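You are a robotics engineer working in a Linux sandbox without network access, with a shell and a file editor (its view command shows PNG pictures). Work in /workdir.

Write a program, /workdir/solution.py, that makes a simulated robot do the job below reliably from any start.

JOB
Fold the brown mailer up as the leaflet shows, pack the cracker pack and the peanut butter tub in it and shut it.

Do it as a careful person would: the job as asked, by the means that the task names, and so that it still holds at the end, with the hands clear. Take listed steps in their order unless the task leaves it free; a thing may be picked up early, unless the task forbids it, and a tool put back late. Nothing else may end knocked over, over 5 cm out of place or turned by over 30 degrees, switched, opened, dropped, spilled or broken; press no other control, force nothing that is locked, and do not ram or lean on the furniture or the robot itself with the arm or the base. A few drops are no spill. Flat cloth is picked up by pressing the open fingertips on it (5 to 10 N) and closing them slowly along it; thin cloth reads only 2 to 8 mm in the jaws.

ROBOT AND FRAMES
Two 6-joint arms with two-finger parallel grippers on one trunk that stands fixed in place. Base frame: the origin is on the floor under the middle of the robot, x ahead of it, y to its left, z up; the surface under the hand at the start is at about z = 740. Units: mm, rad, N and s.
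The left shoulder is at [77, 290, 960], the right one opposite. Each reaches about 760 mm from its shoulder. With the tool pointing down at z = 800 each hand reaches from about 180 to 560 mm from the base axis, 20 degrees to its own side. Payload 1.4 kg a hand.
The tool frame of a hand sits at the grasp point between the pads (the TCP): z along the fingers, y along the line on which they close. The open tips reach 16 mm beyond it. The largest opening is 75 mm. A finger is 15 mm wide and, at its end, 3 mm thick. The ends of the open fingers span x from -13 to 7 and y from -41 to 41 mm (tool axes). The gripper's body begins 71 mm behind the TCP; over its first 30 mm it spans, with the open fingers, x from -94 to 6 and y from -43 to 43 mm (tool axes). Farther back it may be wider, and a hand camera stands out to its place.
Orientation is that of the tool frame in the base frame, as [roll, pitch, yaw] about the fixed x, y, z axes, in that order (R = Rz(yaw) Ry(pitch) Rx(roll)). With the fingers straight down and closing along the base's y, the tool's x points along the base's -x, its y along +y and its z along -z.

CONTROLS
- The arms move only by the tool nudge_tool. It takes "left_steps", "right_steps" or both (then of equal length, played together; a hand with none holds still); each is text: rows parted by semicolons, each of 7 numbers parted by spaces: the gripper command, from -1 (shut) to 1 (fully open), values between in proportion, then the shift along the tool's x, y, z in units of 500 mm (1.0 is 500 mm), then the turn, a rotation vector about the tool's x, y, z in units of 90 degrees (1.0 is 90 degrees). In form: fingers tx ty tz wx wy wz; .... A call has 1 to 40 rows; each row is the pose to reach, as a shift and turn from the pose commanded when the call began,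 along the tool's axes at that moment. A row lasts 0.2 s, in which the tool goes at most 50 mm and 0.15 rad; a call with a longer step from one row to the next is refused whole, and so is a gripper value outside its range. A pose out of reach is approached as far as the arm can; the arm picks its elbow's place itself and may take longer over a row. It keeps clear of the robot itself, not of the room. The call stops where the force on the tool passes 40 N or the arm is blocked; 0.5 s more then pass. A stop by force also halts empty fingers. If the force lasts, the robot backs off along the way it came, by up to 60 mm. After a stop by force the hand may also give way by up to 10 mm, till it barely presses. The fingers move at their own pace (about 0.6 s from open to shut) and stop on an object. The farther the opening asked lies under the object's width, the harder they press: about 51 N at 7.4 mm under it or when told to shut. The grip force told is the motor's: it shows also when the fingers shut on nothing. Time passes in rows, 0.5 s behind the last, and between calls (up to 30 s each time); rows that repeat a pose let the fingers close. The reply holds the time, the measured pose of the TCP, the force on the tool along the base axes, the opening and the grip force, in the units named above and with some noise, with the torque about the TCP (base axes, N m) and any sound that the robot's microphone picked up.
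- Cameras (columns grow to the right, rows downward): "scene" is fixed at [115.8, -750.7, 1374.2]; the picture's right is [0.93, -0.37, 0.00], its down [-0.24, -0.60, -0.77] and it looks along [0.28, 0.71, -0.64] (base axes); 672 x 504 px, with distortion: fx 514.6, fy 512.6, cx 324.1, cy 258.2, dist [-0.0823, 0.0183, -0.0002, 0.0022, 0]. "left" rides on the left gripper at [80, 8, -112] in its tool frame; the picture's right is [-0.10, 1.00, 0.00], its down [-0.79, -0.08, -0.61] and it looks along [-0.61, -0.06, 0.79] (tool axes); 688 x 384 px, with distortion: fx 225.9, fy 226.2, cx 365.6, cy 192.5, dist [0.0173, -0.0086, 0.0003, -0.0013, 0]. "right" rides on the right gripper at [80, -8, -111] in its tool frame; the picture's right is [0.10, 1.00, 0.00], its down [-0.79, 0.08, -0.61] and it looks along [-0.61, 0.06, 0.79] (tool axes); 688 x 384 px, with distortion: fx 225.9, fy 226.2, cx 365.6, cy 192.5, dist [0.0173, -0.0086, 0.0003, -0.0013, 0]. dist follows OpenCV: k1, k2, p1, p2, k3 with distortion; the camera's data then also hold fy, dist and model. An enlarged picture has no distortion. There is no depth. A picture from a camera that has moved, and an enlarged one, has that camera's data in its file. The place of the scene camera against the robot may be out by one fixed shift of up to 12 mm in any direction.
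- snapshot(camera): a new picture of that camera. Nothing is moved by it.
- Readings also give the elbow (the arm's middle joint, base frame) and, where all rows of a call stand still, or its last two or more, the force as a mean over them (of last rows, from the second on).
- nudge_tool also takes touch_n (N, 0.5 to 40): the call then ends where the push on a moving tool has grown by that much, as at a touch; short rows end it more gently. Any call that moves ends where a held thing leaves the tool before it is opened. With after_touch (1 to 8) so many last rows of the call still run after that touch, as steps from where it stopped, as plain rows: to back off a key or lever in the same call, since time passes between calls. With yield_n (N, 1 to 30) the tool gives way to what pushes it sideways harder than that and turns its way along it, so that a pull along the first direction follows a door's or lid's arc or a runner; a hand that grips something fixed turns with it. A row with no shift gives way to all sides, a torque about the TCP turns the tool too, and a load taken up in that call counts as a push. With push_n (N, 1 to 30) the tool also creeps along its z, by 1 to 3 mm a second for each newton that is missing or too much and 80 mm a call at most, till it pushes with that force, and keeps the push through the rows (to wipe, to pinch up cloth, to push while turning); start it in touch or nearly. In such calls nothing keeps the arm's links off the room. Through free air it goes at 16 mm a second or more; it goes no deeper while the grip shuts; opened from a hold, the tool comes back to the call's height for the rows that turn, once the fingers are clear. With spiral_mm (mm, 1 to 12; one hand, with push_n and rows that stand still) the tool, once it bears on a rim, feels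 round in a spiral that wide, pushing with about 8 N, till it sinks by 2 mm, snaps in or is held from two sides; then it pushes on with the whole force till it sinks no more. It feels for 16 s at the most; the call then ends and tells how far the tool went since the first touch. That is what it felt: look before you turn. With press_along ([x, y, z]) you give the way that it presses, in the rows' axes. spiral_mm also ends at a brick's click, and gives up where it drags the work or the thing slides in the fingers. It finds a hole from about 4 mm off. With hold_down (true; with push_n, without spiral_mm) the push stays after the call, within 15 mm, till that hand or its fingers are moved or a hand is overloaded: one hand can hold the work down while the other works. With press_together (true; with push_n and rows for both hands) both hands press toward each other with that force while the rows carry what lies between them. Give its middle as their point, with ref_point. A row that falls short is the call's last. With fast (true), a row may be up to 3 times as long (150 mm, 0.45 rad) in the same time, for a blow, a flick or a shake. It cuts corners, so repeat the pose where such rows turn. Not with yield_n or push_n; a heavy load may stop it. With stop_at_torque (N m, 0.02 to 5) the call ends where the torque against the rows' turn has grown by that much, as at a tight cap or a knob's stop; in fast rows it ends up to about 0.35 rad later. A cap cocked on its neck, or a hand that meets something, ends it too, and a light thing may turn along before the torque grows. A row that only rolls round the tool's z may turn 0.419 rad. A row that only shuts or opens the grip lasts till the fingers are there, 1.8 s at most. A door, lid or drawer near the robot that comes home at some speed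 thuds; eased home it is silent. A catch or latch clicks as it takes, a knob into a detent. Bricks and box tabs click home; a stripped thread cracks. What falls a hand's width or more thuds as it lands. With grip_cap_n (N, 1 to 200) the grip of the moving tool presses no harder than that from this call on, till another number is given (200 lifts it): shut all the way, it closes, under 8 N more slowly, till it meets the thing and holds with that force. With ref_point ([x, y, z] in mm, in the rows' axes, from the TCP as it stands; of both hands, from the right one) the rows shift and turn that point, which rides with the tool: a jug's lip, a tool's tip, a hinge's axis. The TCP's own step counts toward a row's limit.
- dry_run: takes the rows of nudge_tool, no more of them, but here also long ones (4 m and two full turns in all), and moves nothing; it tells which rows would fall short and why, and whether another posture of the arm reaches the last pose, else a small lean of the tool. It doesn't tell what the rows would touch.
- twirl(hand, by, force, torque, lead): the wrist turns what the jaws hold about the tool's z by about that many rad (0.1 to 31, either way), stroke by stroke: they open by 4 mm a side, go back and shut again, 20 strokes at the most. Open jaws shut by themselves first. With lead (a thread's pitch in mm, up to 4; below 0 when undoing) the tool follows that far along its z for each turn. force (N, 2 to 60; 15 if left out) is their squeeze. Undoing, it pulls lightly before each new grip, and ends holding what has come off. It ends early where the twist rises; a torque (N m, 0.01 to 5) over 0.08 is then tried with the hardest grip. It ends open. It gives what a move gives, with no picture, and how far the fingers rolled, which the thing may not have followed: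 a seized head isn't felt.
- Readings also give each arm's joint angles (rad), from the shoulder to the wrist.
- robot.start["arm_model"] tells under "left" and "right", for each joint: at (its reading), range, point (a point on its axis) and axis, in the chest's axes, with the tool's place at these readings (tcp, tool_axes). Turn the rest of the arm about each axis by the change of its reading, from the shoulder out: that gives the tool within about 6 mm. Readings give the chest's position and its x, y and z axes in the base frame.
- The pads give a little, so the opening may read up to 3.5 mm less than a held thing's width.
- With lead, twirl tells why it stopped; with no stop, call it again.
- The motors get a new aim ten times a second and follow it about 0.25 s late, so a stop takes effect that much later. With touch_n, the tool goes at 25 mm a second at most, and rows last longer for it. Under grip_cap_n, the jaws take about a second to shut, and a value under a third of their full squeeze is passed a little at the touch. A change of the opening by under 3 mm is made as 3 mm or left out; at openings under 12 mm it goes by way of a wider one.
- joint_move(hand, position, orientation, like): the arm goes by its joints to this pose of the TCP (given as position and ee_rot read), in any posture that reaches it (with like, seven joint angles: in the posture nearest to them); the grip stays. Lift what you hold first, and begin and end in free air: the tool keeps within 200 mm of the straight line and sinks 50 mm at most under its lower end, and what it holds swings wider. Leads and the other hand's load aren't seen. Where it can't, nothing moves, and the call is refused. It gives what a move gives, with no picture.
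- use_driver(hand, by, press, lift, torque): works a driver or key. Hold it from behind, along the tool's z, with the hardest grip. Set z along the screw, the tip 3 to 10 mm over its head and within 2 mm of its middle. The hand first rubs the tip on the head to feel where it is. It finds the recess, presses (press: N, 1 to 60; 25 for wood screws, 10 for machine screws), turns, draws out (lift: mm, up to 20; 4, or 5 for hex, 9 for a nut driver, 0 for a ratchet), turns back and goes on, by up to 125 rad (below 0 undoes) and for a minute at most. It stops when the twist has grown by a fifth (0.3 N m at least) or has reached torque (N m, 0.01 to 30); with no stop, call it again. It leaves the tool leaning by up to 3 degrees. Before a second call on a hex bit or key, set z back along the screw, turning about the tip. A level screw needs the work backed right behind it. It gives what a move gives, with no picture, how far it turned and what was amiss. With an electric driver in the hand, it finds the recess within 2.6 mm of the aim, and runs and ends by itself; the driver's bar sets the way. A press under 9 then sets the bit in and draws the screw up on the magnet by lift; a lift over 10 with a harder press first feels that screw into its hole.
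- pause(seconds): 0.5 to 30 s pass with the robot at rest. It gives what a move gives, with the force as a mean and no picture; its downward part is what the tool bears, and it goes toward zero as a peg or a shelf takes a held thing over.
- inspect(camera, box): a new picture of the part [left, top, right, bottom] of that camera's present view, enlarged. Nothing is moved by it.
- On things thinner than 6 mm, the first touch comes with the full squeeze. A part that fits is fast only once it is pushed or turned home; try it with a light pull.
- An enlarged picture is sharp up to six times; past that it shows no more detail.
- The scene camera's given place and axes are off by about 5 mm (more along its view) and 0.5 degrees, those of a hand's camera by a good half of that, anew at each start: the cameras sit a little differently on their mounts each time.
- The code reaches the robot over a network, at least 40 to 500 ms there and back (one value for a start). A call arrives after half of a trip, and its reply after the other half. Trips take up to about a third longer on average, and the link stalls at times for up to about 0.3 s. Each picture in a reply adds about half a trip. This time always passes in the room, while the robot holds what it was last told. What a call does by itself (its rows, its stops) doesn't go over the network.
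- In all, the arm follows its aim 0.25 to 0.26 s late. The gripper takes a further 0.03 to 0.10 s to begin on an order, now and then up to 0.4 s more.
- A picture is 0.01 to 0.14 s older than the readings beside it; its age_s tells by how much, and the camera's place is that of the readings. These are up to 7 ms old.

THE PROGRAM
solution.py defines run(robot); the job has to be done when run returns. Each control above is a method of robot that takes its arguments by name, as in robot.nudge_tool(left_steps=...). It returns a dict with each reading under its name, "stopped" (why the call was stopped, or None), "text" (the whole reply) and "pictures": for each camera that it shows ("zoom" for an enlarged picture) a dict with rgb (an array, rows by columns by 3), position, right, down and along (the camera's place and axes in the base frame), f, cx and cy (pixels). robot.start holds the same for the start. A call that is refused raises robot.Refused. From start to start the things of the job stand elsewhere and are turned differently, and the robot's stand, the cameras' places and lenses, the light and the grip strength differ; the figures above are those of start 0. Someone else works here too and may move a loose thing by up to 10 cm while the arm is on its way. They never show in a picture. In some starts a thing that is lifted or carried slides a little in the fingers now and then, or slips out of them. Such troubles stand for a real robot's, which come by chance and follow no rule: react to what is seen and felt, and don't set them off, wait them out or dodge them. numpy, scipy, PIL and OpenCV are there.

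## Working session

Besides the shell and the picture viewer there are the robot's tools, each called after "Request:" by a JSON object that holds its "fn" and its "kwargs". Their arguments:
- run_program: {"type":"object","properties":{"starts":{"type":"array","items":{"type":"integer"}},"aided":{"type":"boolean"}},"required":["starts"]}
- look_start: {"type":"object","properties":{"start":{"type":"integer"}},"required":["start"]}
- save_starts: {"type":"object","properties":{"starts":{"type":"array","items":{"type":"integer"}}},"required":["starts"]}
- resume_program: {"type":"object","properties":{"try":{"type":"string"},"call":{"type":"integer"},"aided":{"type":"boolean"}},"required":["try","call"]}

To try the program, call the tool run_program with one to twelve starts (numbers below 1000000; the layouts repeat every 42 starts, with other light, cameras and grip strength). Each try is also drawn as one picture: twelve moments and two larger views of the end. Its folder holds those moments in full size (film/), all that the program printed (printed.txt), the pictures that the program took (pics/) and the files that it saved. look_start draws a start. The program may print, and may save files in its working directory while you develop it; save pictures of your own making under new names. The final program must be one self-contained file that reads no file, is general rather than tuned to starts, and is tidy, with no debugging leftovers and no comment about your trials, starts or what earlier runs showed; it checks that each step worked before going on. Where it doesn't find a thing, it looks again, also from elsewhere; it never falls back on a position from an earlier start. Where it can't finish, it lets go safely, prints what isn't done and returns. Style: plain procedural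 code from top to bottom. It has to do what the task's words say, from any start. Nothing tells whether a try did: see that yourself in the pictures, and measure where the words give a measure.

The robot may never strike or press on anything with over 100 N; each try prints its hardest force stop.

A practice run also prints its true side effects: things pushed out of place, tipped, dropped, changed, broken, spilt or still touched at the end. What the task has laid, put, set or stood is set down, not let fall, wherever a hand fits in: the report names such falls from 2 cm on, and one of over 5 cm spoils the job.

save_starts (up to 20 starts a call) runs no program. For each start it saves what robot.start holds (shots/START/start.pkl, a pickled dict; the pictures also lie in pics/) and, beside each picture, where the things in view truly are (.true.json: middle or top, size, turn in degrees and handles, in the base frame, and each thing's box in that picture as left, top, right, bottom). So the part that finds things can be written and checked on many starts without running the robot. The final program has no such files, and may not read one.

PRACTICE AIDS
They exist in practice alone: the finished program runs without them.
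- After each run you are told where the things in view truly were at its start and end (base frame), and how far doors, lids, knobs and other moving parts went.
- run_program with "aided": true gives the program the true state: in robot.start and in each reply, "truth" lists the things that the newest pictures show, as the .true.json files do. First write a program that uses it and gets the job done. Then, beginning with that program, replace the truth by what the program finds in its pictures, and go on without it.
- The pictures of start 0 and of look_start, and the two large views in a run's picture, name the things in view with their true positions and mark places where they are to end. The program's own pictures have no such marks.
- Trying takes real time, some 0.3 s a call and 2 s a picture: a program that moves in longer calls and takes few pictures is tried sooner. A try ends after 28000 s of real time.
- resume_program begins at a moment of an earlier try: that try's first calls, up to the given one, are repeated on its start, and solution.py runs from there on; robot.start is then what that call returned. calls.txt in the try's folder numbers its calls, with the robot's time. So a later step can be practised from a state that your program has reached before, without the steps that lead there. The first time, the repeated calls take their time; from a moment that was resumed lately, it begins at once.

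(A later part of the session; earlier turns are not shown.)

```bash
cd /workdir; cat src/a_geom.py src/b_model.py src/d_arm.py src/f_hands.py src/h_walls.py
```

```text
import re

import cv2
import numpy as np
from scipy.spatial.transform import Rotation

HANDS = ('left', 'right')
SIDE = {'left': 1.0, 'right': -1.0}
TABLE = 740.0
DOWN = np.diag([-1.0, 1.0, -1.0])
TIP = np.array([-3.0, 0.0, 16.0])
state = {}


# ---------------------------------------------------------------- poses

def pose(position=(0, 0, 0), rotation=np.eye(3)):
    T = np.eye(4)
    T[:3, :3], T[:3, 3] = rotation, position
    return T


def turn(axes, *degrees):
    """Rotation about the fixed axes named, in that order."""
    return Rotation.from_euler(axes, degrees if len(axes) > 1 else degrees[0], degrees=True).as_matrix()


def spin(vector):
    return cv2.Rodrigues(np.asarray(vector, float))[0]


def rotvec(R):
    return Rotation.from_matrix(R).as_rotvec()


def inverse(T):
    return pose(-T[:3, :3].T @ T[:3, 3], T[:3, :3].T)


def carry(T, points):
    return np.asarray(points, float) @ T[:3, :3].T + T[:3, 3]


def between(A, B, t):
    return pose(A[:3, 3] + t * (B[:3, 3] - A[:3, 3]), A[:3, :3] @ spin(t * rotvec(A[:3, :3].T @ B[:3, :3])))


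def apart(A, B):
    return np.linalg.norm(A[:3, 3] - B[:3, 3]), np.linalg.norm(rotvec(A[:3, :3].T @ B[:3, :3]))


def twist(T):
    return np.r_[T[:3, 3], rotvec(T[:3, :3])]


def untwist(x):
    return pose(x[:3], spin(x[3:6]))


# ---------------------------------------------------------------- the mailer
# Mailer frame: origin under the middle of the floor panel, u towards the lid, v to the left, z up.

CARD = 3.0


def both_halves(half):
    return half + [(u, -v) for u, v in half[::-1]]


def make_panels():
    """name: (parent, point on the crease, its axis, outline in the flat blank)."""
    notch = [(-134.5 + 10.5 * np.cos(a), 10.5 * np.sin(a)) for a in np.radians([15, 45, 70, 90])]
    corner = [(304.7 + 20 * np.sin(a), 72 + 20 * np.cos(a)) for a in np.radians([0, 30, 60, 90])]
    panels = {
        'floor': (None, (0, 0), (0, 0), both_halves([(-66.5, 108.3), (66.5, 108.3)])),
        'front': ('floor', (-66.5, 0), (0, 1), both_halves(notch + [(-134.5, 105), (-66.5, 105)])),
        'back': ('floor', (66.5, 0), (0, -1), both_halves([(66.5, 105), (135.5, 105)])),
        'lid': ('back', (135.5, 0), (0, -1), both_halves([(135.5, 97), (264, 97)])),
        'flap': ('lid', (264, 0), (0, -1), both_halves([(264, 92)] + corner))}
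    ear = [(68.5, 105), (68.5, 162.5), (72.5, 166.5), (117, 166.5), (129.5, 141), (132, 105)]
    inner = [(62.5, 184.1), (60.5, 250), (48, 250), (45.5, 253), (24.5, 253), (22, 250)]
    wing = [(136.5, 97), (138, 106), (143, 117), (152, 128), (165, 139), (178, 148), (191, 156), (235, 156), (256, 97)]
    for hand, s in SIDE.items():
        for name, parent, v, outline in (
                ('front ear', 'front', 105, [(-u, v) for u, v in ear]),
                ('back ear', 'back', 105, ear),
                ('outer', 'floor', 108.3, [(-67.3, 108.3), (-67.3, 177.3), (67.3, 177.3), (67.3, 108.3)]),
                ('top', hand + ' outer', 177.3, [(-62.5, 177.3), (-62.5, 184.1), (62.5, 184.1), (62.5, 177.3)]),
                ('inner', hand + ' top', 184.1, inner + [(-u, v) for u, v in inner[::-1]]),
                ('wing', 'lid', 97, wing)):
            panels[hand + ' ' + name] = (parent, (0, s * v), (s, 0), [(a, s * b) for a, b in outline])
    return panels


PANELS = make_panels()
NAMES = list(PANELS)
SLOTS = [[(a * 21, b * 99), (a * 49, b * 99), (a * 49, b * 103.5), (a * 21, b * 103.5)] for a in (1, -1) for b in (1, -1)]


def panel_poses(folds):
    """Where each panel is in the mailer frame, for crease angles in degrees."""
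    poses = {'floor': np.eye(4)}
    for name in NAMES[1:]:
        parent, point, axis, _ = PANELS[name]
        R, p = spin(np.radians(folds.get(name, 0.0)) * np.r_[axis, 0.0]), np.r_[point, CARD / 2]
        poses[name] = poses[parent] @ pose(p - R @ p, R)
    return poses


def make_rim(spacing=5.0):
    """Points along all panel rims: panel, place, outward normal, and the crease it lies on (0: a cut edge)."""
    rows = []
    for k, name in enumerate(NAMES):
        creases = [(j, PANELS[n]) for j, n in enumerate(NAMES) if j and name in (n, PANELS[n][0])]
        for loop, sign in [(PANELS[name][3], 1)] + [(slot, -1) for slot in SLOTS if k == 0]:
            loop = np.array(loop, float)
            sign *= np.sign(cv2.contourArea(loop.astype(np.float32), oriented=True))
            for a, b in zip(loop, np.roll(loop, -1, 0)):
                length = np.linalg.norm(b - a)
                count = int(round(length / (spacing if len(loop) > 4 or length > 30 else spacing / 2)))
                normal = sign * np.array([b[1] - a[1], a[0] - b[0]]) / length
                for p in a + np.outer((np.arange(count) + 0.5) / max(count, 1), b - a):
                    on = [j for j, (_, point, axis, _) in creases
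                          if abs((p - point) @ normal) < 0.2 and abs(normal @ axis) < 0.01]
                    rows.append(np.r_[k, p, normal, on[0] if on else 0])
    rows = np.array(rows)
    zeros = np.zeros((len(rows), 1))
    return rows[:, 0].astype(int), np.c_[rows[:, 1:3], zeros], np.c_[rows[:, 3:5], zeros], rows[:, 5].astype(int)


def make_sheet():
    """Map of the flat blank, 2 cells a millimetre, holding each panel's number plus one."""
    sheet = np.zeros((1100, 1100), np.uint8)
    for k, name in enumerate(NAMES):
        cv2.fillPoly(sheet, [np.int32((np.array(PANELS[name][3]) + (160, 275)) * 32)], k + 1, shift=4)
    return sheet


RIM_PANEL, RIM_POINT, RIM_NORMAL, RIM_CREASE = make_rim()
SHEET = make_sheet()


def hangs_on(name, crease):
    return name is not None and (name == crease or hangs_on(PANELS[name][0], crease))


def first_hit(eye, points, poses, skip=None):
    """For rays from eye through points: the share of the way at which card is met, and which panel (-1: none)."""
    nearest, panel = np.full(len(points), np.inf), np.full(len(points), -1)
    for k, name in enumerate(NAMES):
        back = inverse(poses[name])
        e, ray = carry(back, eye), (points - eye) @ back[:3, :3].T
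        for level in (0.3, CARD - 0.3):
            t = (level - e[2]) / np.where(np.abs(ray[:, 2]) < 1e-6, 1e-6, ray[:, 2])
            cell = np.clip((e[:2] + t[:, None] * ray[:, :2] + (160, 275)) * 2 + 0.5, 0, 1099).astype(int)
            hit = (SHEET[cell[:, 1], cell[:, 0]] == k + 1) & (t > 0) & (t < nearest)
            if skip is not None:
                hit &= skip != k
            nearest[hit], panel[hit] = t[hit], k
    return nearest, panel


def visible_edges(eye, folds):
    """The rim points that show as edges from eye: panel, place in the blank, and direction in the blank."""
    poses = panel_poses(folds)
    stack = np.array([poses[n] for n in NAMES])
    local_eye = np.array([carry(inverse(T), eye) for T in stack])[RIM_PANEL]
    side_seen = ((local_eye - RIM_POINT) * RIM_NORMAL).sum(1) > 0
    bent = np.array([True] + [abs(folds.get(n, 0.0)) > 40 for n in NAMES[1:]])[RIM_CREASE]
    chosen, points = [], []
    for level, face_seen in ((CARD, local_eye[:, 2] > CARD), (0.0, local_eye[:, 2] < 0)):
        index = np.nonzero((face_seen | side_seen) & bent & ((RIM_CREASE == 0) | (level == 0)))[0]
        chosen.append(index)
        points.append(RIM_POINT[index] + (0, 0, level))
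    chosen, points = np.concatenate(chosen), np.vstack(points)
    panel = RIM_PANEL[chosen]
    placed = np.einsum('nij,nj->ni', stack[panel, :3, :3], points) + stack[panel, :3, 3]
    share = first_hit(eye, placed, poses, skip=panel)[0]
    free = (1 - share) * np.linalg.norm(placed - eye, axis=1) < 1.0
    return panel[free], points[free], np.cross((0, 0, 1), RIM_NORMAL[chosen[free]])


# ---------------------------------------------------------------- the hand

def hand_parts(opening):
    """Corners of the convex pieces of a hand, in its tool frame."""
    def block(x, y, z):
        return [(a, b, c) for a in x for b in y for c in z]

    parts = [block((-94, 7), (-46, 46), (-72, -101)), block((-80, -8), (-35, 35), (-101, -260)),
             block((-10, 105), (-25, 25), (-135, -100))]
    for s in (1, -1):
        def layer(x, thickness, z):
            return block(x, (s * opening / 2, s * (opening / 2 + thickness)), (z,))
        neck, root = layer((-22, 6), 7, -17), layer((-62, 7), 21, -52)
        parts += [layer((-8, 3), 3, 16) + neck, neck + root, root + layer((-94, 7), 23, -64) + layer((-94, 7), 23, -73)]
    return [np.array(part, float) for part in parts]


# ---------------------------------------------------------------- the arms
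# state['x'] holds all that is estimated from pictures, state['P'] its covariance: for each arm its joint offsets,
# sag, joint gains, base and camera mount errors; the scene camera's error; the mailer's x, y and turn.

JOINT_RANGE = np.array([[-2.58, 2.58], [-1.535, 2.059], [0.035, 3.054], [-1.535, 1.535], [0.035, 3.106], [-2.059, 2.059]])
JOINT_STIFFNESS = np.array([80, 80, 80, 10, 10, 10.0])
LINK_WEIGHT = np.array([14.4, 9.6, 4.6, 3.9, 7.8])
STRAIGHT_ELBOW = 0.45
WRIST_TO_TCP = np.array([44.0, 0.0, 166.3])
BLOCK = {'left': slice(0, 30), 'right': slice(30, 60), 'scene': slice(60, 66), 'mailer': slice(66, 69)}
MM_DEG = np.array([1, 1, 1, np.pi / 180, np.pi / 180, np.pi / 180])
ARM_MEAN = np.r_[np.zeros(6), 0, 0.05, 0.12, 0.4, 0.4, 0.4, np.zeros(18)]
ARM_SPREAD = np.r_[1, 1.5, 1.5, 3, 2.5, 3.5, 0.01, 0.08, 0.1, 0.4, 0.6, 0.6, 0.5, 0.4, 0.6, 0.6, 0.4, 0.2,
                   4, 4, 3, 0.4, 0.7, 0.1, 2, 2, 2, 0.3, 0.3, 0.3]


class Failure(Exception):
    pass


def arm_chain(hand, q):
    """The tool's pose at joint angles q, with a point on each joint's axis and that axis."""
    s = SIDE[hand]
    R, p, points, axes = np.eye(3), np.array([60, 300 * s, 960.0]), [], []
    for link, axis, angle in (((0, 0, 0), (0, 0, -s), q[0]), ((20, 0, 0), (0, 1, 0), q[1]),
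                              ((0, 0, 264), (0, 1, 0), q[2]), ((-60, 0, 245), (0, 1, 0), q[3] - np.pi / 2),
                              ((74, 0, 0), (0, 0, s), q[4] - np.pi / 2), ((0, 0, 0), (-s, 0, 0), q[5])):
        p = p + R @ link
        points.append(p)
        axes.append(R @ axis)
        R = R @ spin(np.multiply(axis, angle))
    R = R @ [[0, 0, 1], [0, 1, 0], [-1, 0, 0]]
    return pose(p + R @ WRIST_TO_TCP, R), np.array(points), np.array(axes)


def joints_for(hand, T):
    """Joint angles that give the tool pose T, or come as near as the arm's length allows."""
    s = SIDE[hand]
    wrist = T[:3, 3] - T[:3, :3] @ WRIST_TO_TCP - (60, 300 * s, 960)
    heading = np.arctan2(wrist[1], wrist[0])
    R = spin([0, 0, -heading]) @ T[:3, :3]
    pitch, swing = np.arctan2(-R[2, 2], R[0, 2]), np.arcsin(np.clip(R[1, 2], -1, 1))
    across = (spin([0, pitch, 0]) @ spin([0, 0, swing])).T @ R[:, 1]
    out, up = np.hypot(*wrist[:2]) - 20 - 74 * np.cos(pitch), wrist[2] + 74 * np.sin(pitch)
    upper, fore = 264.0, np.hypot(245, 60)
    elbow = np.arccos(np.clip((out ** 2 + up ** 2 - upper ** 2 - fore ** 2) / (2 * upper * fore), -1, 0.99))
    shoulder = np.arctan2(out, up) - np.arctan2(fore * np.sin(elbow), upper + fore * np.cos(elbow))
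    elbow += np.arctan2(60, 245)
    return np.array([-s * heading, shoulder, elbow, pitch - shoulder - elbow + np.pi / 2, np.pi / 2 + s * swing,
                     -s * np.arctan2(across[2], across[1])])


def joint_margin(hand, T):
    q = joints_for(hand, T)
    return min((q - JOINT_RANGE[:, 0]).min(), (JOINT_RANGE[:, 1] - q).min(), q[2] - STRAIGHT_ELBOW)


def joint_errors(hand, q, errors):
    T, p, axes = arm_chain(hand, q)
    centres = np.array([(p[1] + p[2]) / 2, (p[2] + p[3]) / 2, (p[3] + p[4]) / 2, p[4], carry(T, (-30, 0, -100))])
    lever = (centres[None] - p[:, None]) / 1000
    load = np.triu(lever[..., 0] * axes[:, 1:2] - lever[..., 1] * axes[:, :1], -1) @ LINK_WEIGHT
    return np.radians(errors[0] + errors[1] * load + errors[2] * (q - (0.5, 0.5, 1.5, 0.8, 1.5, 0.5)))


def base_error(hand, errors):
    base = pose((60, 300 * SIDE[hand], 960))
    return base @ untwist(errors[3] * MM_DEG) @ inverse(base)


def true_tool(hand, reading, x=None):
    """Where the tool truly is when the robot reads this pose."""
    errors, q = (state['x'] if x is None else x)[BLOCK[hand]].reshape(5, 6), joints_for(hand, reading)
    return base_error(hand, errors) @ arm_chain(hand, q + joint_errors(hand, q, errors))[0]


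def reading_for(hand, T):
    """The pose to command so that the tool truly gets to T."""
    errors = state['x'][BLOCK[hand]].reshape(5, 6)
    goal = joints_for(hand, inverse(base_error(hand, errors)) @ T)
    q = goal - joint_errors(hand, goal - joint_errors(hand, goal, errors), errors)
    return arm_chain(hand, np.clip(q, JOINT_RANGE[:, 0] + 0.015, JOINT_RANGE[:, 1] - 0.015))[0]


def pressing(hand, T, force, point=TIP):
    """The pose to aim at so that the soft arm, held at T, pushes with this force (base axes) at a point of the tool."""
    q = joints_for(hand, T)
    _, points, axes = arm_chain(hand, q)
    torques = np.cross(axes, (carry(T, point) - points) / 1000) @ force
    return arm_chain(hand, q + torques / JOINT_STIFFNESS)[0]


def reading(hand):
    reply = state['reply']
    return pose(reply[hand + '_position'], Rotation.from_euler('xyz', reply[hand + '_ee_rot']).as_matrix())


def tool(hand):
    return true_tool(hand, reading(hand))


def aimed(hand):
    return true_tool(hand, state['command'][hand])


def begin(robot):
    state.update(robot=robot, reply=robot.start, opening={hand: 75.0 for hand in HANDS}, folds={}, unsure=set(),
                 x=np.r_[ARM_MEAN, ARM_MEAN, np.zeros(6), 360, 0, 0], random=np.random.default_rng(0),
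                 P=np.diag(np.r_[ARM_SPREAD, ARM_SPREAD, 8, 8, 8, 0.5, 0.5, 0.5, 70, 90, 30] ** 2))
    state['command'] = {hand: reading(hand) for hand in HANDS}
    state['mount'] = {hand: inverse(reading(hand)) @ given_pose(robot.start['pictures'][hand]) for hand in HANDS}


# ---------------------------------------------------------------- moving

def plan_rows(paths, step):
    """One command and opening a row, taking the hands together through their lists of true poses and openings."""
    rows = {hand: [(state['command'][hand], state['opening'][hand])] for hand in paths}
    at = {hand: (aimed(hand), state['opening'][hand]) for hand in paths}
    for k in range(max(len(path) for path in paths.values())):
        to = {hand: path[min(k, len(path) - 1)] for hand, path in paths.items()}
        gaps = np.array([apart(at[hand][0], to[hand][0]) for hand in paths])
        count = max(1, int(np.ceil((gaps / (step, min(0.13, step / 100))).max() - 0.01)))
        for share in np.arange(1, count + 1) / count:
            goals = {hand: reading_for(hand, between(at[hand][0], to[hand][0], share)) for hand in paths}
            parts = int(max(np.divide(apart(rows[hand][-1][0], T), (48, 0.145)).max() for hand, T in goals.items())) + 1
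            for hand, T in goals.items():
                opening = at[hand][1] + share * (to[hand][1] - at[hand][1])
                rows[hand] += [(between(rows[hand][-1][0], T, (i + 1) / parts), opening) for i in range(parts)]
        at = to
    return {hand: line[1:] for hand, line in rows.items()}


def with_openings(hand, path):
    """A pose, or a list of poses and (pose, opening) pairs, as a list of pairs."""
    opening, pairs = state['opening'][hand], []
    for item in path if isinstance(path, list) else [path]:
        T, opening = item if isinstance(item, tuple) else (item, opening)
        pairs.append((T, opening))
    return pairs


def play(rows, options):
    """Sends up to 40 rows for each hand. Gives the number of rows that were played before any stop."""
    steps = {}
    for hand, line in rows.items():
        back = inverse(state['command'][hand])
        numbers = [np.r_[opening / 37.5 - 1, twist(back @ T) / np.repeat([500, np.pi / 2], 3)] for T, opening in line]
        steps[hand + '_steps'] = '; '.join(' '.join('%.5f' % n for n in row) for row in numbers)
    reply = state['reply'] = state['robot'].nudge_tool(**steps, **options)
    row = re.search(r'in row (\d+)', reply['stopped'] or '')
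    for hand, line in rows.items():
        state['command'][hand], state['opening'][hand] = line[int(row[1]) - 1 if row else -1]
    for hand in HANDS:
        if reply['stopped'] or hand + ' hand out of reach' in reply['text']:
            state['unsure'].add(hand)
        if reply['stopped']:
            state['command'][hand] = reading(hand)
    return int(row[1]) if row else len(line)


def move(paths, step=40.0, **options):
    """Plays a path for each hand named, in steps of so many millimetres. Gives False if a hand was blocked."""
    rows = plan_rows({hand: with_openings(hand, path) for hand, path in paths.items()}, step)
    waiting = {hand: (state['command'][hand], state['opening'][hand]) for hand in HANDS if hand not in paths}
    while len(next(iter(rows.values()))):
        done = play({hand: line[:40] for hand, line in rows.items()}, options)
        rows = {hand: line[done:] for hand, line in rows.items()}
        stopped = state['reply']['stopped']
        if stopped:
            go_on = 'held thing' in stopped
            goals = {**waiting, **{hand: line[0] for hand, line in rows.items() if line and go_on}}
            if goals:
                play(plan_rows({hand: [(true_tool(hand, T), opening)] for hand, (T, opening) in goals.items()}, 10), {})
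            if not go_on:
                return False
    return True


def set_grip(hand, opening, newtons=200):
    """Opens or shuts a hand where it stands, and gives the opening that it then reads."""
    move({hand: [(aimed(hand), opening)] * 5}, grip_cap_n=newtons)
    return state['reply'][hand + '_opening']


def settle(goals, tolerance=1.5, tries=3):
    """Works off the joints' friction: corrects the aim till the fingertips stand at their goals."""
    for _ in range(tries):
        misses = {hand: carry(goal, TIP) - carry(tool(hand), TIP) for hand, goal in goals.items()}
        off = {hand: miss for hand, miss in misses.items() if np.linalg.norm(miss) > tolerance}
        if not off:
            return
        move({hand: pose(0.8 * np.clip(miss, -8, 8)) @ aimed(hand) for hand, miss in off.items()})

# ---------------------------------------------------------------- hand poses and plain moves

def other(hand):
    return HANDS[1 - HANDS.index(hand)]


def spot(hand, u, w, z, yaw=0.0, out=0.0, lean=0.0, frame=None):
    """The pose with the fingertips at u, w (towards the hand's own side) and z of the mailer.

    In degrees: yaw turns the fingers' heel inwards, out tips the hand to its own side, lean tips it to the robot.
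    """
    s = SIDE[hand]
    R = turn('zyx', -s * yaw, -lean, -s * out) @ DOWN
    return (mailer_pose() if frame is None else frame) @ pose(np.array([u, s * w, z]) - R @ TIP, R)


def tip_place(hand):
    """The fingertips' u, w and z."""
    return carry(inverse(mailer_pose()) @ tool(hand), TIP) * (1, SIDE[hand], 1)


def raised(T, height):
    return pose((0, 0, height)) @ T


def within_reach(hand, T):
    """T, tipped about the fingertips towards the shoulder as far as the arm needs."""
    tip = carry(T, TIP)
    axis = np.cross(tip - (60, 300 * SIDE[hand], 0), (0, 0, 1))
    for degrees in range(0, 50, 3):
        tipped = pose(tip, spin(np.radians(degrees) * axis / np.linalg.norm(axis))) @ pose(-tip) @ T
        if joint_margin(hand, tipped) > 0.12:
            break
    return tipped


def parked(hand):
    return spot(hand, 300, 330, 150, yaw=30, frame=pose((0, 0, TABLE)))


def backed(T, distance):
    return T @ pose((0, 0, -distance))


def pushing(hand, T, force):
    """The aim for pushing at T with a force given along u, w and z."""
    return pressing(hand, T, mailer_pose()[:3, :3] @ np.multiply(force, (1, SIDE[hand], 1)))


def press_down(goals, newtons):
    """Lands the fingertips gently on their places and leaves them pressing there."""
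    move({hand: raised(T, 18) for hand, T in goals.items()}, step=25)
    move({hand: [T, pressing(hand, T, (0, 0, -newtons))] for hand, T in goals.items()}, step=6)


def lift_off(hands, height):
    move({hand: [tool(hand), raised(tool(hand), 12), raised(tool(hand), height)] for hand in hands}, step=20)


def let_go(hand, opening):
    """Takes the load off the arm, so that it doesn't spring away, and opens the hand."""
    move({hand: [tool(hand)] * 2}, step=8)
    set_grip(hand, opening)

# ---------------------------------------------------------------- raising flat panels

def polar(radius, degrees):
    return radius * np.array([np.cos(np.radians(degrees)), np.sin(np.radians(degrees))])


def about_crease(T, name, degrees):
    """T carried round with a panel as that is turned on by so many degrees."""
    _, point, axis, _ = PANELS[name]
    crease = mailer_pose() @ panel_poses(state['folds'])[name] @ pose((*point, CARD / 2))
    return crease @ pose(rotation=spin(np.radians(degrees) * np.r_[axis, 0.0])) @ inverse(crease) @ T


def prise(hand, astride, name, degrees):
    """Lifts a flat panel: one finger presses behind its crease, the other grips its edge, and the wrist turns."""
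    place = inverse(mailer_pose()) @ astride
    thumb = min((TIP + (0, 39, 0), TIP - (0, 39, 0)), key=lambda p: np.linalg.norm(carry(place, p)[:2]))
    move({hand: (raised(astride, 90), 75)})
    move({hand: raised(astride, 10)}, step=25)
    settle({hand: raised(astride, 8)}, 1.0)
    lag = (carry(aimed(hand), TIP) - carry(tool(hand), TIP)) * (1, 1, 0)
    move({hand: [pose(lag) @ astride, pressing(hand, astride, (0, 0, -18), 0.35 * thumb + 0.65 * TIP)]}, step=5)
    set_grip(hand, 50, 12)
    start = pose(carry(tool(hand), TIP) - carry(astride, TIP) + (0, 0, 2)) @ astride
    arc = [about_crease(start, name, angle) for angle in np.linspace(0, degrees, 10)]
    move({hand: [pressing(hand, T, (0, 0, -18), thumb) for T in arc]}, step=6)
    set_grip(hand, 75)
    move({hand: [tool(hand), raised(arc[-2], 22), raised(arc[4], 60), raised(astride, 100)]}, step=15)


def push_over(hand, at, crease, length, start, stiffness, newtons=0, dwell=0):
    """Takes a raised panel by its edge with the pad of one finger and folds it flat onto its neighbour.

    at(s, z) is the hand's pose with the middle of its fingertips s out from the mailer's middle and z high;
    stiffness is the force at the edge for each degree that the crease is strained.
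    """
    inward = carry(at(0, 0), TIP) - carry(at(1, 0), TIP)

    def pad_at(s, z, opening, force=(0, 0)):
        return pressing(hand, at(s - opening / 2, z), force[0] * inward - (0, 0, force[1])), opening

    overlap = min(15, length * np.sin(np.radians(start)) - 7)
    path = []
    for degrees in np.r_[np.linspace(start, 90, 8), 105, 120, 135, 150, 165, 176]:
        spring = stiffness * min(degrees - start, 11 + 0.4 * degrees) * (1 if degrees <= 90 else 1.3)
        force = polar(spring, degrees - 90) + polar(np.interp(degrees, (35, 70), (3.5, 0)), degrees)
        s, z = polar(length, degrees) + (1, -overlap) if degrees <= 90 else polar(length - 16, degrees) + (0, 3)
        path.append(pad_at(crease + s, z, np.interp(degrees, (25, 75), (70, 32)), force))
    s, z = polar(length, start) + (crease + 10, -overlap)
    move({hand: [pad_at(s, 95, 70), pad_at(s, z + 12, 70)]}, step=25)
    move({hand: [pad_at(s, z, 70)] + path}, step=7)
    flat = crease - length + 16
    if newtons:
        move({hand: [pad_at(flat + 4, 5, 32, (0, newtons))] * dwell}, step=6); brief('pressed', hand)
    move({hand: [pad_at(flat, 8, 32), pad_at(flat + 12, 40, 32), pad_at(crease + 8, 60, 50), pad_at(crease + 14, 100, 50)]}, step=15)


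def about_back_crease(T, degrees):
    crease = mailer_pose() @ pose((66.5, 0, CARD / 2))
    return crease @ pose(rotation=turn('y', -degrees)) @ inverse(crease) @ T


def on_back_ear(hand, wall, lean):
    """The hand astride a back ear, with the back wall at this angle."""
    u, z = polar(54, wall + 46) + (66.5, 1.5)
    return spot(hand, u, 105, z, lean=lean)


def take_back_ear(hand, lean):
    wall = state['folds'].get('back', 0.0)
    grasp = on_back_ear(hand, wall, lean)
    move({hand: (raised(grasp, 50), 36)})
    move({hand: grasp}, step=15)
    settle({hand: grasp})
    return set_grip(hand, 0) > 1.2


def turn_back_wall(hand, degrees, newtons):
    """Turns the wall by the ear that the hand holds; the table keeps the floor from turning along."""
    start, change = tool(hand), degrees - state['folds'].get('back', 0.0)
    move({hand: [pressing(hand, about_back_crease(start, angle), (0, 0, -newtons))
                 for angle in np.linspace(0, change + 3, 9)]}, step=6)
    state['folds']['back'] = degrees


def hold_floor(hand, newtons=25):
    hold = spot(hand, 30, 55, CARD, 90, 25)
    move({hand: (raised(hold, 110), 0)})
    press_down({hand: hold}, newtons)


def fold_front_wall(hand, newtons, dwell):
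    """Folds the front wall right over onto the floor, from where it springs back to upright."""
    def at(s, z):
        return spot(hand, -s, 65, z, 90, 25)

    push_over(hand, at, 66.5, 68, state['folds']['front'], 0.085, newtons, dwell)


def on_front_wall(hand, w):
    return spot(hand, -72.5, w, 42, 90, 27, 8)


def hold_front_wall(hand):
    grasp = on_front_wall(hand, 63)
    move({hand: [(raised(grasp, 60), 40), raised(grasp, 35)]})
    move({hand: grasp}, step=15)
    set_grip(hand, 0)
    move({hand: pressing(hand, tool(hand), (0, 0, -10))}, step=8)


def ear_jaws(hand, degrees, z=38):
    """One finger behind a front ear that stands at this angle, the other in front of the wall."""
    w, u = polar(42, degrees) + (105, -72) + polar(6, degrees - 90)
    front = min(u, -86)
    return spot(hand, (u + front) / 2, w, z, 90, 27, 4), u - front


def fold_front_ear(hand):
    """Sweeps a front ear round with one finger and squeezes it against the wall with the other."""
    start = state['folds'][hand + ' front ear'] - 22
    move({hand: [ear_jaws(hand, start, 100), ear_jaws(hand, start, 75)]}, step=30)
    move({hand: [ear_jaws(hand, degrees) for degrees in np.linspace(start, 165, 12)] + [(on_front_wall(hand, 64), 20)]}, step=8)
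    return set_grip(hand, 0)


def leave_front_ear(hand):
    move({hand: [(on_front_wall(hand, 64), 0)] + [(on_front_wall(hand, 64), 22)] * 3})
    move({hand: [ear_jaws(hand, degrees) for degrees in (165, 150, 130, 110, 90, 70)] + [ear_jaws(hand, 70, 100)]}, step=12)
```

```bash
cd /workdir; cat src/c_vision.py src/e_look.py src/g_survey.py
```

```text
# ---------------------------------------------------------------- pictures

def given_pose(picture):
    axes = np.array([picture['right'], picture['down'], picture['along']]).T
    return pose(picture['position'], Rotation.from_matrix(axes).as_matrix())


def prepare(picture):
    """A picture without distortion, with its camera pose, log colours and the slopes of brightness and hue."""
    K = np.array([[picture['f'], 0, picture['cx']], [0, picture.get('fy', picture['f']), picture['cy']], [0, 0, 1.0]])
    rgb = np.ascontiguousarray(picture['rgb'])
    if picture.get('dist') is not None:
        rgb = cv2.undistort(rgb, K, np.array(picture['dist'], float))
    log = np.log(cv2.GaussianBlur(rgb.astype(np.float32), (0, 0), 0.8) + 6)
    hue = log[..., 0] - log[..., 2]
    hidden = cv2.dilate(np.uint8(rgb.max(2) == 0), np.ones((5, 5)))
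    layers = [log.mean(2), cv2.GaussianBlur(hue, (0, 0), 0.8)]
    slopes = [cv2.Sobel(a, cv2.CV_32F, dx, 1 - dx, scale=1 / 8) for a in layers for dx in (1, 0)]
    return {'rgb': rgb, 'K': K, 'pose': given_pose(picture), 'log': log, 'hue': hue,
            'hidden': hidden.astype(np.float32), 'slopes': np.dstack(slopes)}


def hide(view, parts, margin):
    """Marks the pixels covered by convex pieces, given in the camera's frame, as hidden."""
    mask = np.zeros(view['hidden'].shape, np.uint8)
    for corners in parts:
        if corners[:, 2].min() > 8:
            cv2.fillConvexPoly(mask, cv2.convexHull(np.int32(np.clip(pixels(view, corners), -9000, 9000))), 1)
    view['hidden'] = np.maximum(view['hidden'], cv2.dilate(mask, np.ones((2 * margin + 1,) * 2)))


def pixels(view, points):
    """Pixels of points given in the camera's frame."""
    p = points @ view['K'].T
    return p[..., :2] / np.maximum(p[..., 2:], 1.0)


def sample(image, where, outside=0.0):
    where = np.asarray(where, np.float32)
    grid = where if where.ndim == 3 else where[:, None]
    values = cv2.remap(image, grid, None, cv2.INTER_LINEAR, borderValue=(outside,) * 4)
    return values if where.ndim == 3 else values[:, 0]


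def edge_strength(view, where, normal):
    """From 0 to 1: how clearly the picture has an edge across normal at these pixels."""
    g = sample(view['slopes'], where)
    nx, ny = normal[:, :1], normal[:, 1:]
    across = np.hypot((g[..., 0] * nx + g[..., 1] * ny) / 0.05, (g[..., 2] * nx + g[..., 3] * ny) / 0.025)
    along = np.hypot((g[..., 0] * ny - g[..., 1] * nx) / 0.05, (g[..., 2] * ny - g[..., 3] * nx) / 0.025)
    clear = np.maximum(across - 1.5 * along, 0) ** 2
    return clear / (1 + clear) * (1 - sample(view['hidden'], where, 1.0))


def place_edges(view, edges, mailer, folds):
    """Edge points in the mailer's and the camera's frame, their pixels, and their normals in the picture."""
    panel, points, tangents = edges
    poses = panel_poses(folds)
    stack = np.array([poses[n] for n in NAMES])[panel]
    inside = np.einsum('nij,nj->ni', stack[:, :3, :3], points) + stack[:, :3, 3]
    seen = carry(mailer, inside)
    where = pixels(view, seen)
    along = pixels(view, seen + np.einsum('nij,nj->ni', stack[:, :3, :3], tangents) @ mailer[:3, :3].T) - where
    scale = np.maximum(np.linalg.norm(along, axis=1), 1e-9)
    return inside, seen, where, along[:, ::-1] * (1, -1) / scale[:, None], np.minimum(scale, 1.5), poses


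def edges_in_view(view, mailer, folds, only=None):
    edges = visible_edges(inverse(mailer)[:3, 3], folds)
    seen, where = place_edges(view, edges, mailer, folds)[1:3]
    keep = (seen[:, 2] > 20) & (sample(view['hidden'], where, 1.0) < 0.5)
    if only is not None:
        keep &= np.isin(edges[0], [NAMES.index(n) for n in only])
    return [a[keep] for a in edges]


def edge_support(view, mailer, folds, only=None, slack=1.5):
    """Edge strength met by each visible rim point, the weight of each and its panel."""
    edges = edges_in_view(view, mailer, folds, only)
    if not len(edges[0]):
        return np.zeros(0), np.zeros(0), edges[0]
    where, normal, scale = place_edges(view, edges, mailer, folds)[2:5]
    offsets = np.linspace(-slack, slack, 5)[None, :, None]
    return edge_strength(view, where[:, None] + offsets * normal[:, None], normal).max(1), scale, edges[0]


def fit_mailer(view, mailer, folds, free, prior, start, widths=(5, 3, 2, 1.3, 1), only=None):
    """Draws the mailer's rims onto the picture's edges.

    mailer is its expected pose in the camera's frame, free the creases that may change, prior the information
    matrix of the shift, turn and crease angles (degrees). Gives the pose, the folds and the picture's information.
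    """
    x = np.array(start, float)
    moved = np.array([[hangs_on(n, crease) for crease in free] for n in NAMES], float).reshape(len(NAMES), -1)
    information = np.zeros_like(prior)

    def current():
        return mailer @ untwist(x), {**folds, **{n: folds.get(n, 0.0) + d for n, d in zip(free, x[6:])}}

    for width in widths:
        edges = edges_in_view(view, *current(), only)
        if len(edges[0]) < 20:
            break
        offsets = np.arange(-3 * width - 1, 3 * width + 1.01, max(0.5, width / 6))
        for _ in range(3):
            T, now = current()
            inside, seen, where, normal, scale, poses = place_edges(view, edges, T, now)
            strength = edge_strength(view, where[:, None] + offsets[None, :, None] * normal[:, None], normal)
            bell = np.exp(-0.5 * (offsets / width) ** 2)
            belief = strength ** 2 * bell
            total = belief.sum(1) + 1e-9
            shift = belief @ offsets / total
            weight = scale * total / (total + 0.03 * bell.sum()) / (4 * (1 + 0.25 * width ** 2))
            slope = normal * np.diag(view['K'])[:2] / seen[:, 2:]
            slope = np.c_[slope, -(slope * seen[:, :2]).sum(1) / seen[:, 2]] @ T[:3, :3]
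            columns = [slope, np.cross(inside, slope)]
            for j, name in enumerate(free):
                axis = poses[name][:3, :3] @ np.r_[PANELS[name][2], 0.0]
                arm = inside - carry(poses[name], np.r_[PANELS[name][1], CARD / 2])
                columns.append((np.radians(np.cross(axis, arm) * slope).sum(1) * moved[edges[0], j])[:, None])
            J = np.hstack(columns)
            information = J.T @ (J * weight[:, None])
            x += 1.3 * np.linalg.solve(information + prior, J.T @ (weight * shift) - prior @ x)
    return *current(), information


def edge_maps(view, blur):
    """Blurred edge strength for eight directions, stacked one under the other."""
    if ('maps', blur) not in view:
        g, maps = view['slopes'], []
        for a in np.arange(8) * np.pi / 8:
            nx, ny = np.float32([np.cos(a), np.sin(a)])
            across = np.hypot((g[..., 0] * nx + g[..., 1] * ny) / 0.05, (g[..., 2] * nx + g[..., 3] * ny) / 0.025)
            along = np.hypot((g[..., 0] * ny - g[..., 1] * nx) / 0.05, (g[..., 2] * ny - g[..., 3] * nx) / 0.025)
            clear = np.maximum(across - 1.5 * along, 0) ** 2
            strength = (clear / (1 + clear)) ** 2 * (1 - view['hidden'])
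            near = cv2.GaussianBlur(cv2.dilate(strength, np.ones((3, 3))), (0, 0), blur)
            maps.append(near - cv2.GaussianBlur(near, (0, 0), 4 * blur))
        view['maps', blur] = maps
    return view['maps', blur]


def rate_poses(view, mailer, folds, changes, blur):
    """How well the rims meet edges for each change of the mailer's pose (in the mailer's frame)."""
    edges = [a[::2] for a in visible_edges(inverse(mailer)[:3, 3], folds)]
    inside, _, _, normal, scale, _ = place_edges(view, edges, mailer, folds)
    direction = np.int32(np.round(np.arctan2(normal[:, 1], normal[:, 0]) * 8 / np.pi)) % 8
    poses, score = mailer @ np.asarray(changes), np.zeros(len(changes))
    for k, image in enumerate(edge_maps(view, blur)):
        points = inside[direction == k]
        if len(points):
            seen = points @ poses[:, :3, :3].transpose(0, 2, 1) + poses[:, None, :3, 3]
            score += sample(image, pixels(view, seen)) @ scale[direction == k]
    return score


def best_few(scores, places, count, distance):
    chosen = []
    for k in np.argsort(-scores):
        if all(np.linalg.norm(places[k] - places[j]) > distance for j in chosen):
            chosen.append(k)
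            if len(chosen) == count:
                break
    return chosen


# ---------------------------------------------------------------- keeping track of the mailer

def mailer_pose(x=None):
    east, north, heading = (state['x'] if x is None else x)[BLOCK['mailer']]
    return pose((east, north, TABLE), spin([0, 0, np.radians(heading)]))


def camera_pose(view, x=None):
    x, camera = state['x'] if x is None else x, view['camera']
    if camera == 'scene':
        return view['pose'] @ untwist(x[BLOCK['scene']] * MM_DEG)
    mount = state['mount'][camera]
    return true_tool(camera, view['pose'] @ inverse(mount), x) @ mount @ untwist(x[BLOCK[camera]][24:] * MM_DEG)


def mailer_in(view, x=None):
    return inverse(camera_pose(view, x)) @ mailer_pose(x)


def arm_parts(hand):
    """Convex pieces of a whole arm, in the base frame."""
    T = tool(hand)
    points = arm_chain(hand, joints_for(hand, T))[1]
    cube = np.array([(a, b, c) for a in (-1, 1) for b in (-1, 1) for c in (-1, 1)]) * 38.0
    links = [np.vstack([a + cube, b + cube]) for a, b in zip(points[:4], points[1:5])]
    return [carry(T, part) for part in hand_parts(state['reply'][hand + '_opening'])] + links


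def open_view(picture, camera):
    """A prepared picture in which the robot's own parts are marked as hidden."""
    view = dict(prepare(picture), camera=camera)
    back = inverse(camera_pose(view))
    for hand in HANDS:
        if hand == camera:
            mount = inverse(state['mount'][hand])
            parts = [carry(mount, part) for part in hand_parts(state['reply'][hand + '_opening'])]
        else:
            parts = [carry(back, part) for part in arm_parts(hand)]
        hide(view, parts, int(view['K'][0, 0] / (32 if hand == camera else 100)))
    return view


def take_view(camera):
    return open_view(state['robot'].snapshot(camera=camera)['pictures'][camera], camera)


def expectation(view):
    """The mailer's expected pose in the camera's frame, its slopes by the estimate, and the covariance of its error."""
    x, expected = state['x'], mailer_in(view)
    slopes = np.zeros((6, len(x)))
    for k in np.r_[BLOCK[view['camera']], BLOCK['mailer']]:
        slopes[:, k] = twist(inverse(expected) @ mailer_in(view, x + 0.01 * (np.arange(len(x)) == k))) / 0.01
    noise = np.diag((np.array([0.4, 0.4, 0.4, 0.05, 0.05, 0.05]) * MM_DEG) ** 2)
    if view['camera'] != 'scene':
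        wrist = np.vstack([np.cross(np.eye(3), -inverse(expected)[:3, 3]).T, np.eye(3)])
        noise += wrist @ wrist.T * np.radians(0.2) ** 2
    return expected, slopes, slopes @ state['P'] @ slopes.T + noise


def search_poses(view, expected, folds, spread, count=3):
    """The few most promising shifts and turns of the mailer within a wide spread."""
    root, random = np.linalg.cholesky(spread), state['random']
    points, shrink = random.normal(size=(3000, 6)) * 1.2, 0.3
    for blur in (7, 4, 2):
        changes = np.tile(np.eye(4), (len(points), 1, 1))
        changes[:, :3, 3], changes[:, :3, :3] = points @ root.T[:, :3], Rotation.from_rotvec(points @ root.T[:, 3:]).as_matrix()
        scores = rate_poses(view, expected, folds, changes, blur)
        scores = scores / (abs(scores).max() + 1e-9) - 0.006 * (points ** 2).sum(1)
        if blur > 2:
            points = np.repeat(points[np.argsort(-scores)[:40]], 40, axis=0) + shrink * random.normal(size=(1600, 6))
            shrink *= 0.4
    return points[best_few(scores, points, count, 0.6)] @ root.T


def match_view(view, doubts=None):
    """Fits the mailer to a view. doubts: the creases to be measured, each with the spread of its angle."""
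    doubts, folds = doubts or {}, state['folds']
    expected, slopes, spread = expectation(view)
    prior = np.diag(np.r_[np.zeros(6), [d ** -2.0 for d in doubts.values()]])
    prior[:6, :6] = np.linalg.inv(spread)
    blur = view['K'][0, 0] * np.sqrt(np.trace(spread[:3, :3])) / np.linalg.norm(expected[:3, 3])
    starts = [np.zeros(6)] + (list(search_poses(view, expected, folds, spread)) if blur > 4 else [])
    matches = []
    for start in starts:
        found, angles, information = fit_mailer(view, expected, folds, list(doubts), prior,
                                                np.r_[start, np.zeros(len(doubts))])
        strength, weight, panel = edge_support(view, found, angles)
        change = twist(inverse(expected) @ found)
        surprise = change @ prior[:6, :6] @ change
        matches.append({'score': strength @ weight - 0.5 * surprise, 'support': strength @ weight / (weight.sum() + 10),
                        'surprise': surprise, 'pose': found, 'folds': angles, 'change': change, 'slopes': slopes,
                        'spread': spread, 'left_over': np.linalg.inv(information + prior), 'doubts': doubts})
    return max(matches, key=lambda match: match['score'])


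def absorb(match):
    """Takes a match into the estimate."""
    gain = state['P'] @ match['slopes'].T @ np.linalg.inv(match['spread'])
    state['x'] = state['x'] + gain @ match['change']
    state['P'] = state['P'] - gain @ (match['spread'] - match['left_over'][:6, :6]) @ gain.T
    state['folds'] = match['folds']


def loosen(shift, degrees):
    """The mailer may have moved by about this much."""
    block = BLOCK['mailer']
    state['P'][block, block] += np.diag([shift ** 2, shift ** 2, degrees ** 2])


def forget_mailer(place, spread):
    block = BLOCK['mailer']
    state['x'][block], state['P'][block], state['P'][:, block] = place, 0, 0
    state['P'][block, block] = np.diag(np.square(spread))


def search_blank(view):
    """The best match of the flat blank anywhere in front of the robot, and the place that it started from."""
    grid = np.array([(x, y) for x in range(230, 500, 10) for y in range(-230, 231, 10)], float)
    found = []
    for heading in range(-56, 57, 7):
        forget_mailer((360, 0, heading), (1, 1, 1))
        changes = inverse(mailer_pose()) @ [pose((x, y, TABLE), mailer_pose()[:3, :3]) for x, y in grid]
        scores = rate_poses(view, mailer_in(view), {}, changes, 6)
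        found += [(scores[k], *grid[k], heading) for k in best_few(scores, grid, 3, 35)]
    found = np.array(found)
    matches = []
    for k in best_few(found[:, 0], found[:, 1:] * (1, 1, 3), 5, 40):
        forget_mailer(found[k, 1:], (18, 18, 5))
        matches.append((match_view(view), found[k, 1:]))
    return max(matches, key=lambda pair: pair[0]['score'])

# ---------------------------------------------------------------- finding and placing the blank

def look(camera, doubts=None):
    match = match_view(take_view(camera), doubts)
    good = match['support'] > 0.33 and match['surprise'] < 40
    if good:
        absorb(match)
    return good


def find_blank():
    table = pose((0, 0, TABLE))
    for x, y, yaw in ((330, 130, 35), (300, 200, 60), (380, 110, 15)):
        move({hand: (spot(hand, x, y, 170, yaw, frame=table), 0) for hand in HANDS})
        views = [take_view(camera) for camera in HANDS]
        match, place = max((search_blank(view) for view in views), key=lambda pair: pair[0]['score'])
        forget_mailer(place, (18, 18, 5))
        absorb(match)
        checks = [match_view(view) for view in views]
        if min(check['support'] for check in checks) > 0.3:
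            for view in views:
                absorb(match_view(view))
            return
        state['x'][:60], state['P'] = np.r_[ARM_MEAN, ARM_MEAN], np.diag(np.r_[ARM_SPREAD, ARM_SPREAD, np.ones(9)] ** 2)
    raise Failure('the mailer was not found')


def survey(poses):
    """Looks at the flat blank from several poses, which also tells how far off the arms' readings are."""
    for u, w, z, yaw, out, lean in poses:
        frame = pose(mailer_pose()[:3, 3])
        move({hand: within_reach(hand, spot(hand, u, w, z, yaw, out, lean, frame)) for hand in HANDS})
        for hand in HANDS:
            look(hand)


def slide_mailer(goal, holds, newtons=4.0):
    """Drags the mailer under both hands' fingertips to goal (x, y, turn)."""
    start = state['x'][BLOCK['mailer']].copy()
    frames = [pose((x, y, TABLE), turn('z', heading)) for x, y, heading in np.linspace(start, goal, 6)]
    paths = {}
    for hand in HANDS:
        u, w, yaw, out = holds
        places = [carry(frame, (u, SIDE[hand] * w, CARD)) for frame in frames]
        paths[hand] = [within_reach(hand, spot(hand, 0, 0, 0, yaw, out, frame=pose(place))) for place in places]
    move({hand: raised(path[0], 60) for hand, path in paths.items()})
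    press_down({hand: path[0] for hand, path in paths.items()}, newtons)
    pulls = {hand: carry(path[-1], TIP) - carry(path[-2], TIP) for hand, path in paths.items()}
    move({hand: [pressing(hand, T, newtons * (0.6 * pulls[hand] / (np.linalg.norm(pulls[hand]) + 0.5) - (0, 0, 1)))
                 for T in path[1:]] for hand, path in paths.items()}, step=12)
    tips = [carry(tool(hand), TIP) for hand in HANDS]
    lift_off(HANDS, 60)
    across = tips[0] - tips[1]
    heading = np.arctan2(-across[0], across[1])
    centre = np.mean(tips, 0)[:2] - holds[0] * np.array([np.cos(heading), np.sin(heading)])
    forget_mailer((*centre, np.degrees(heading)), (7, 7, 2.5))
```

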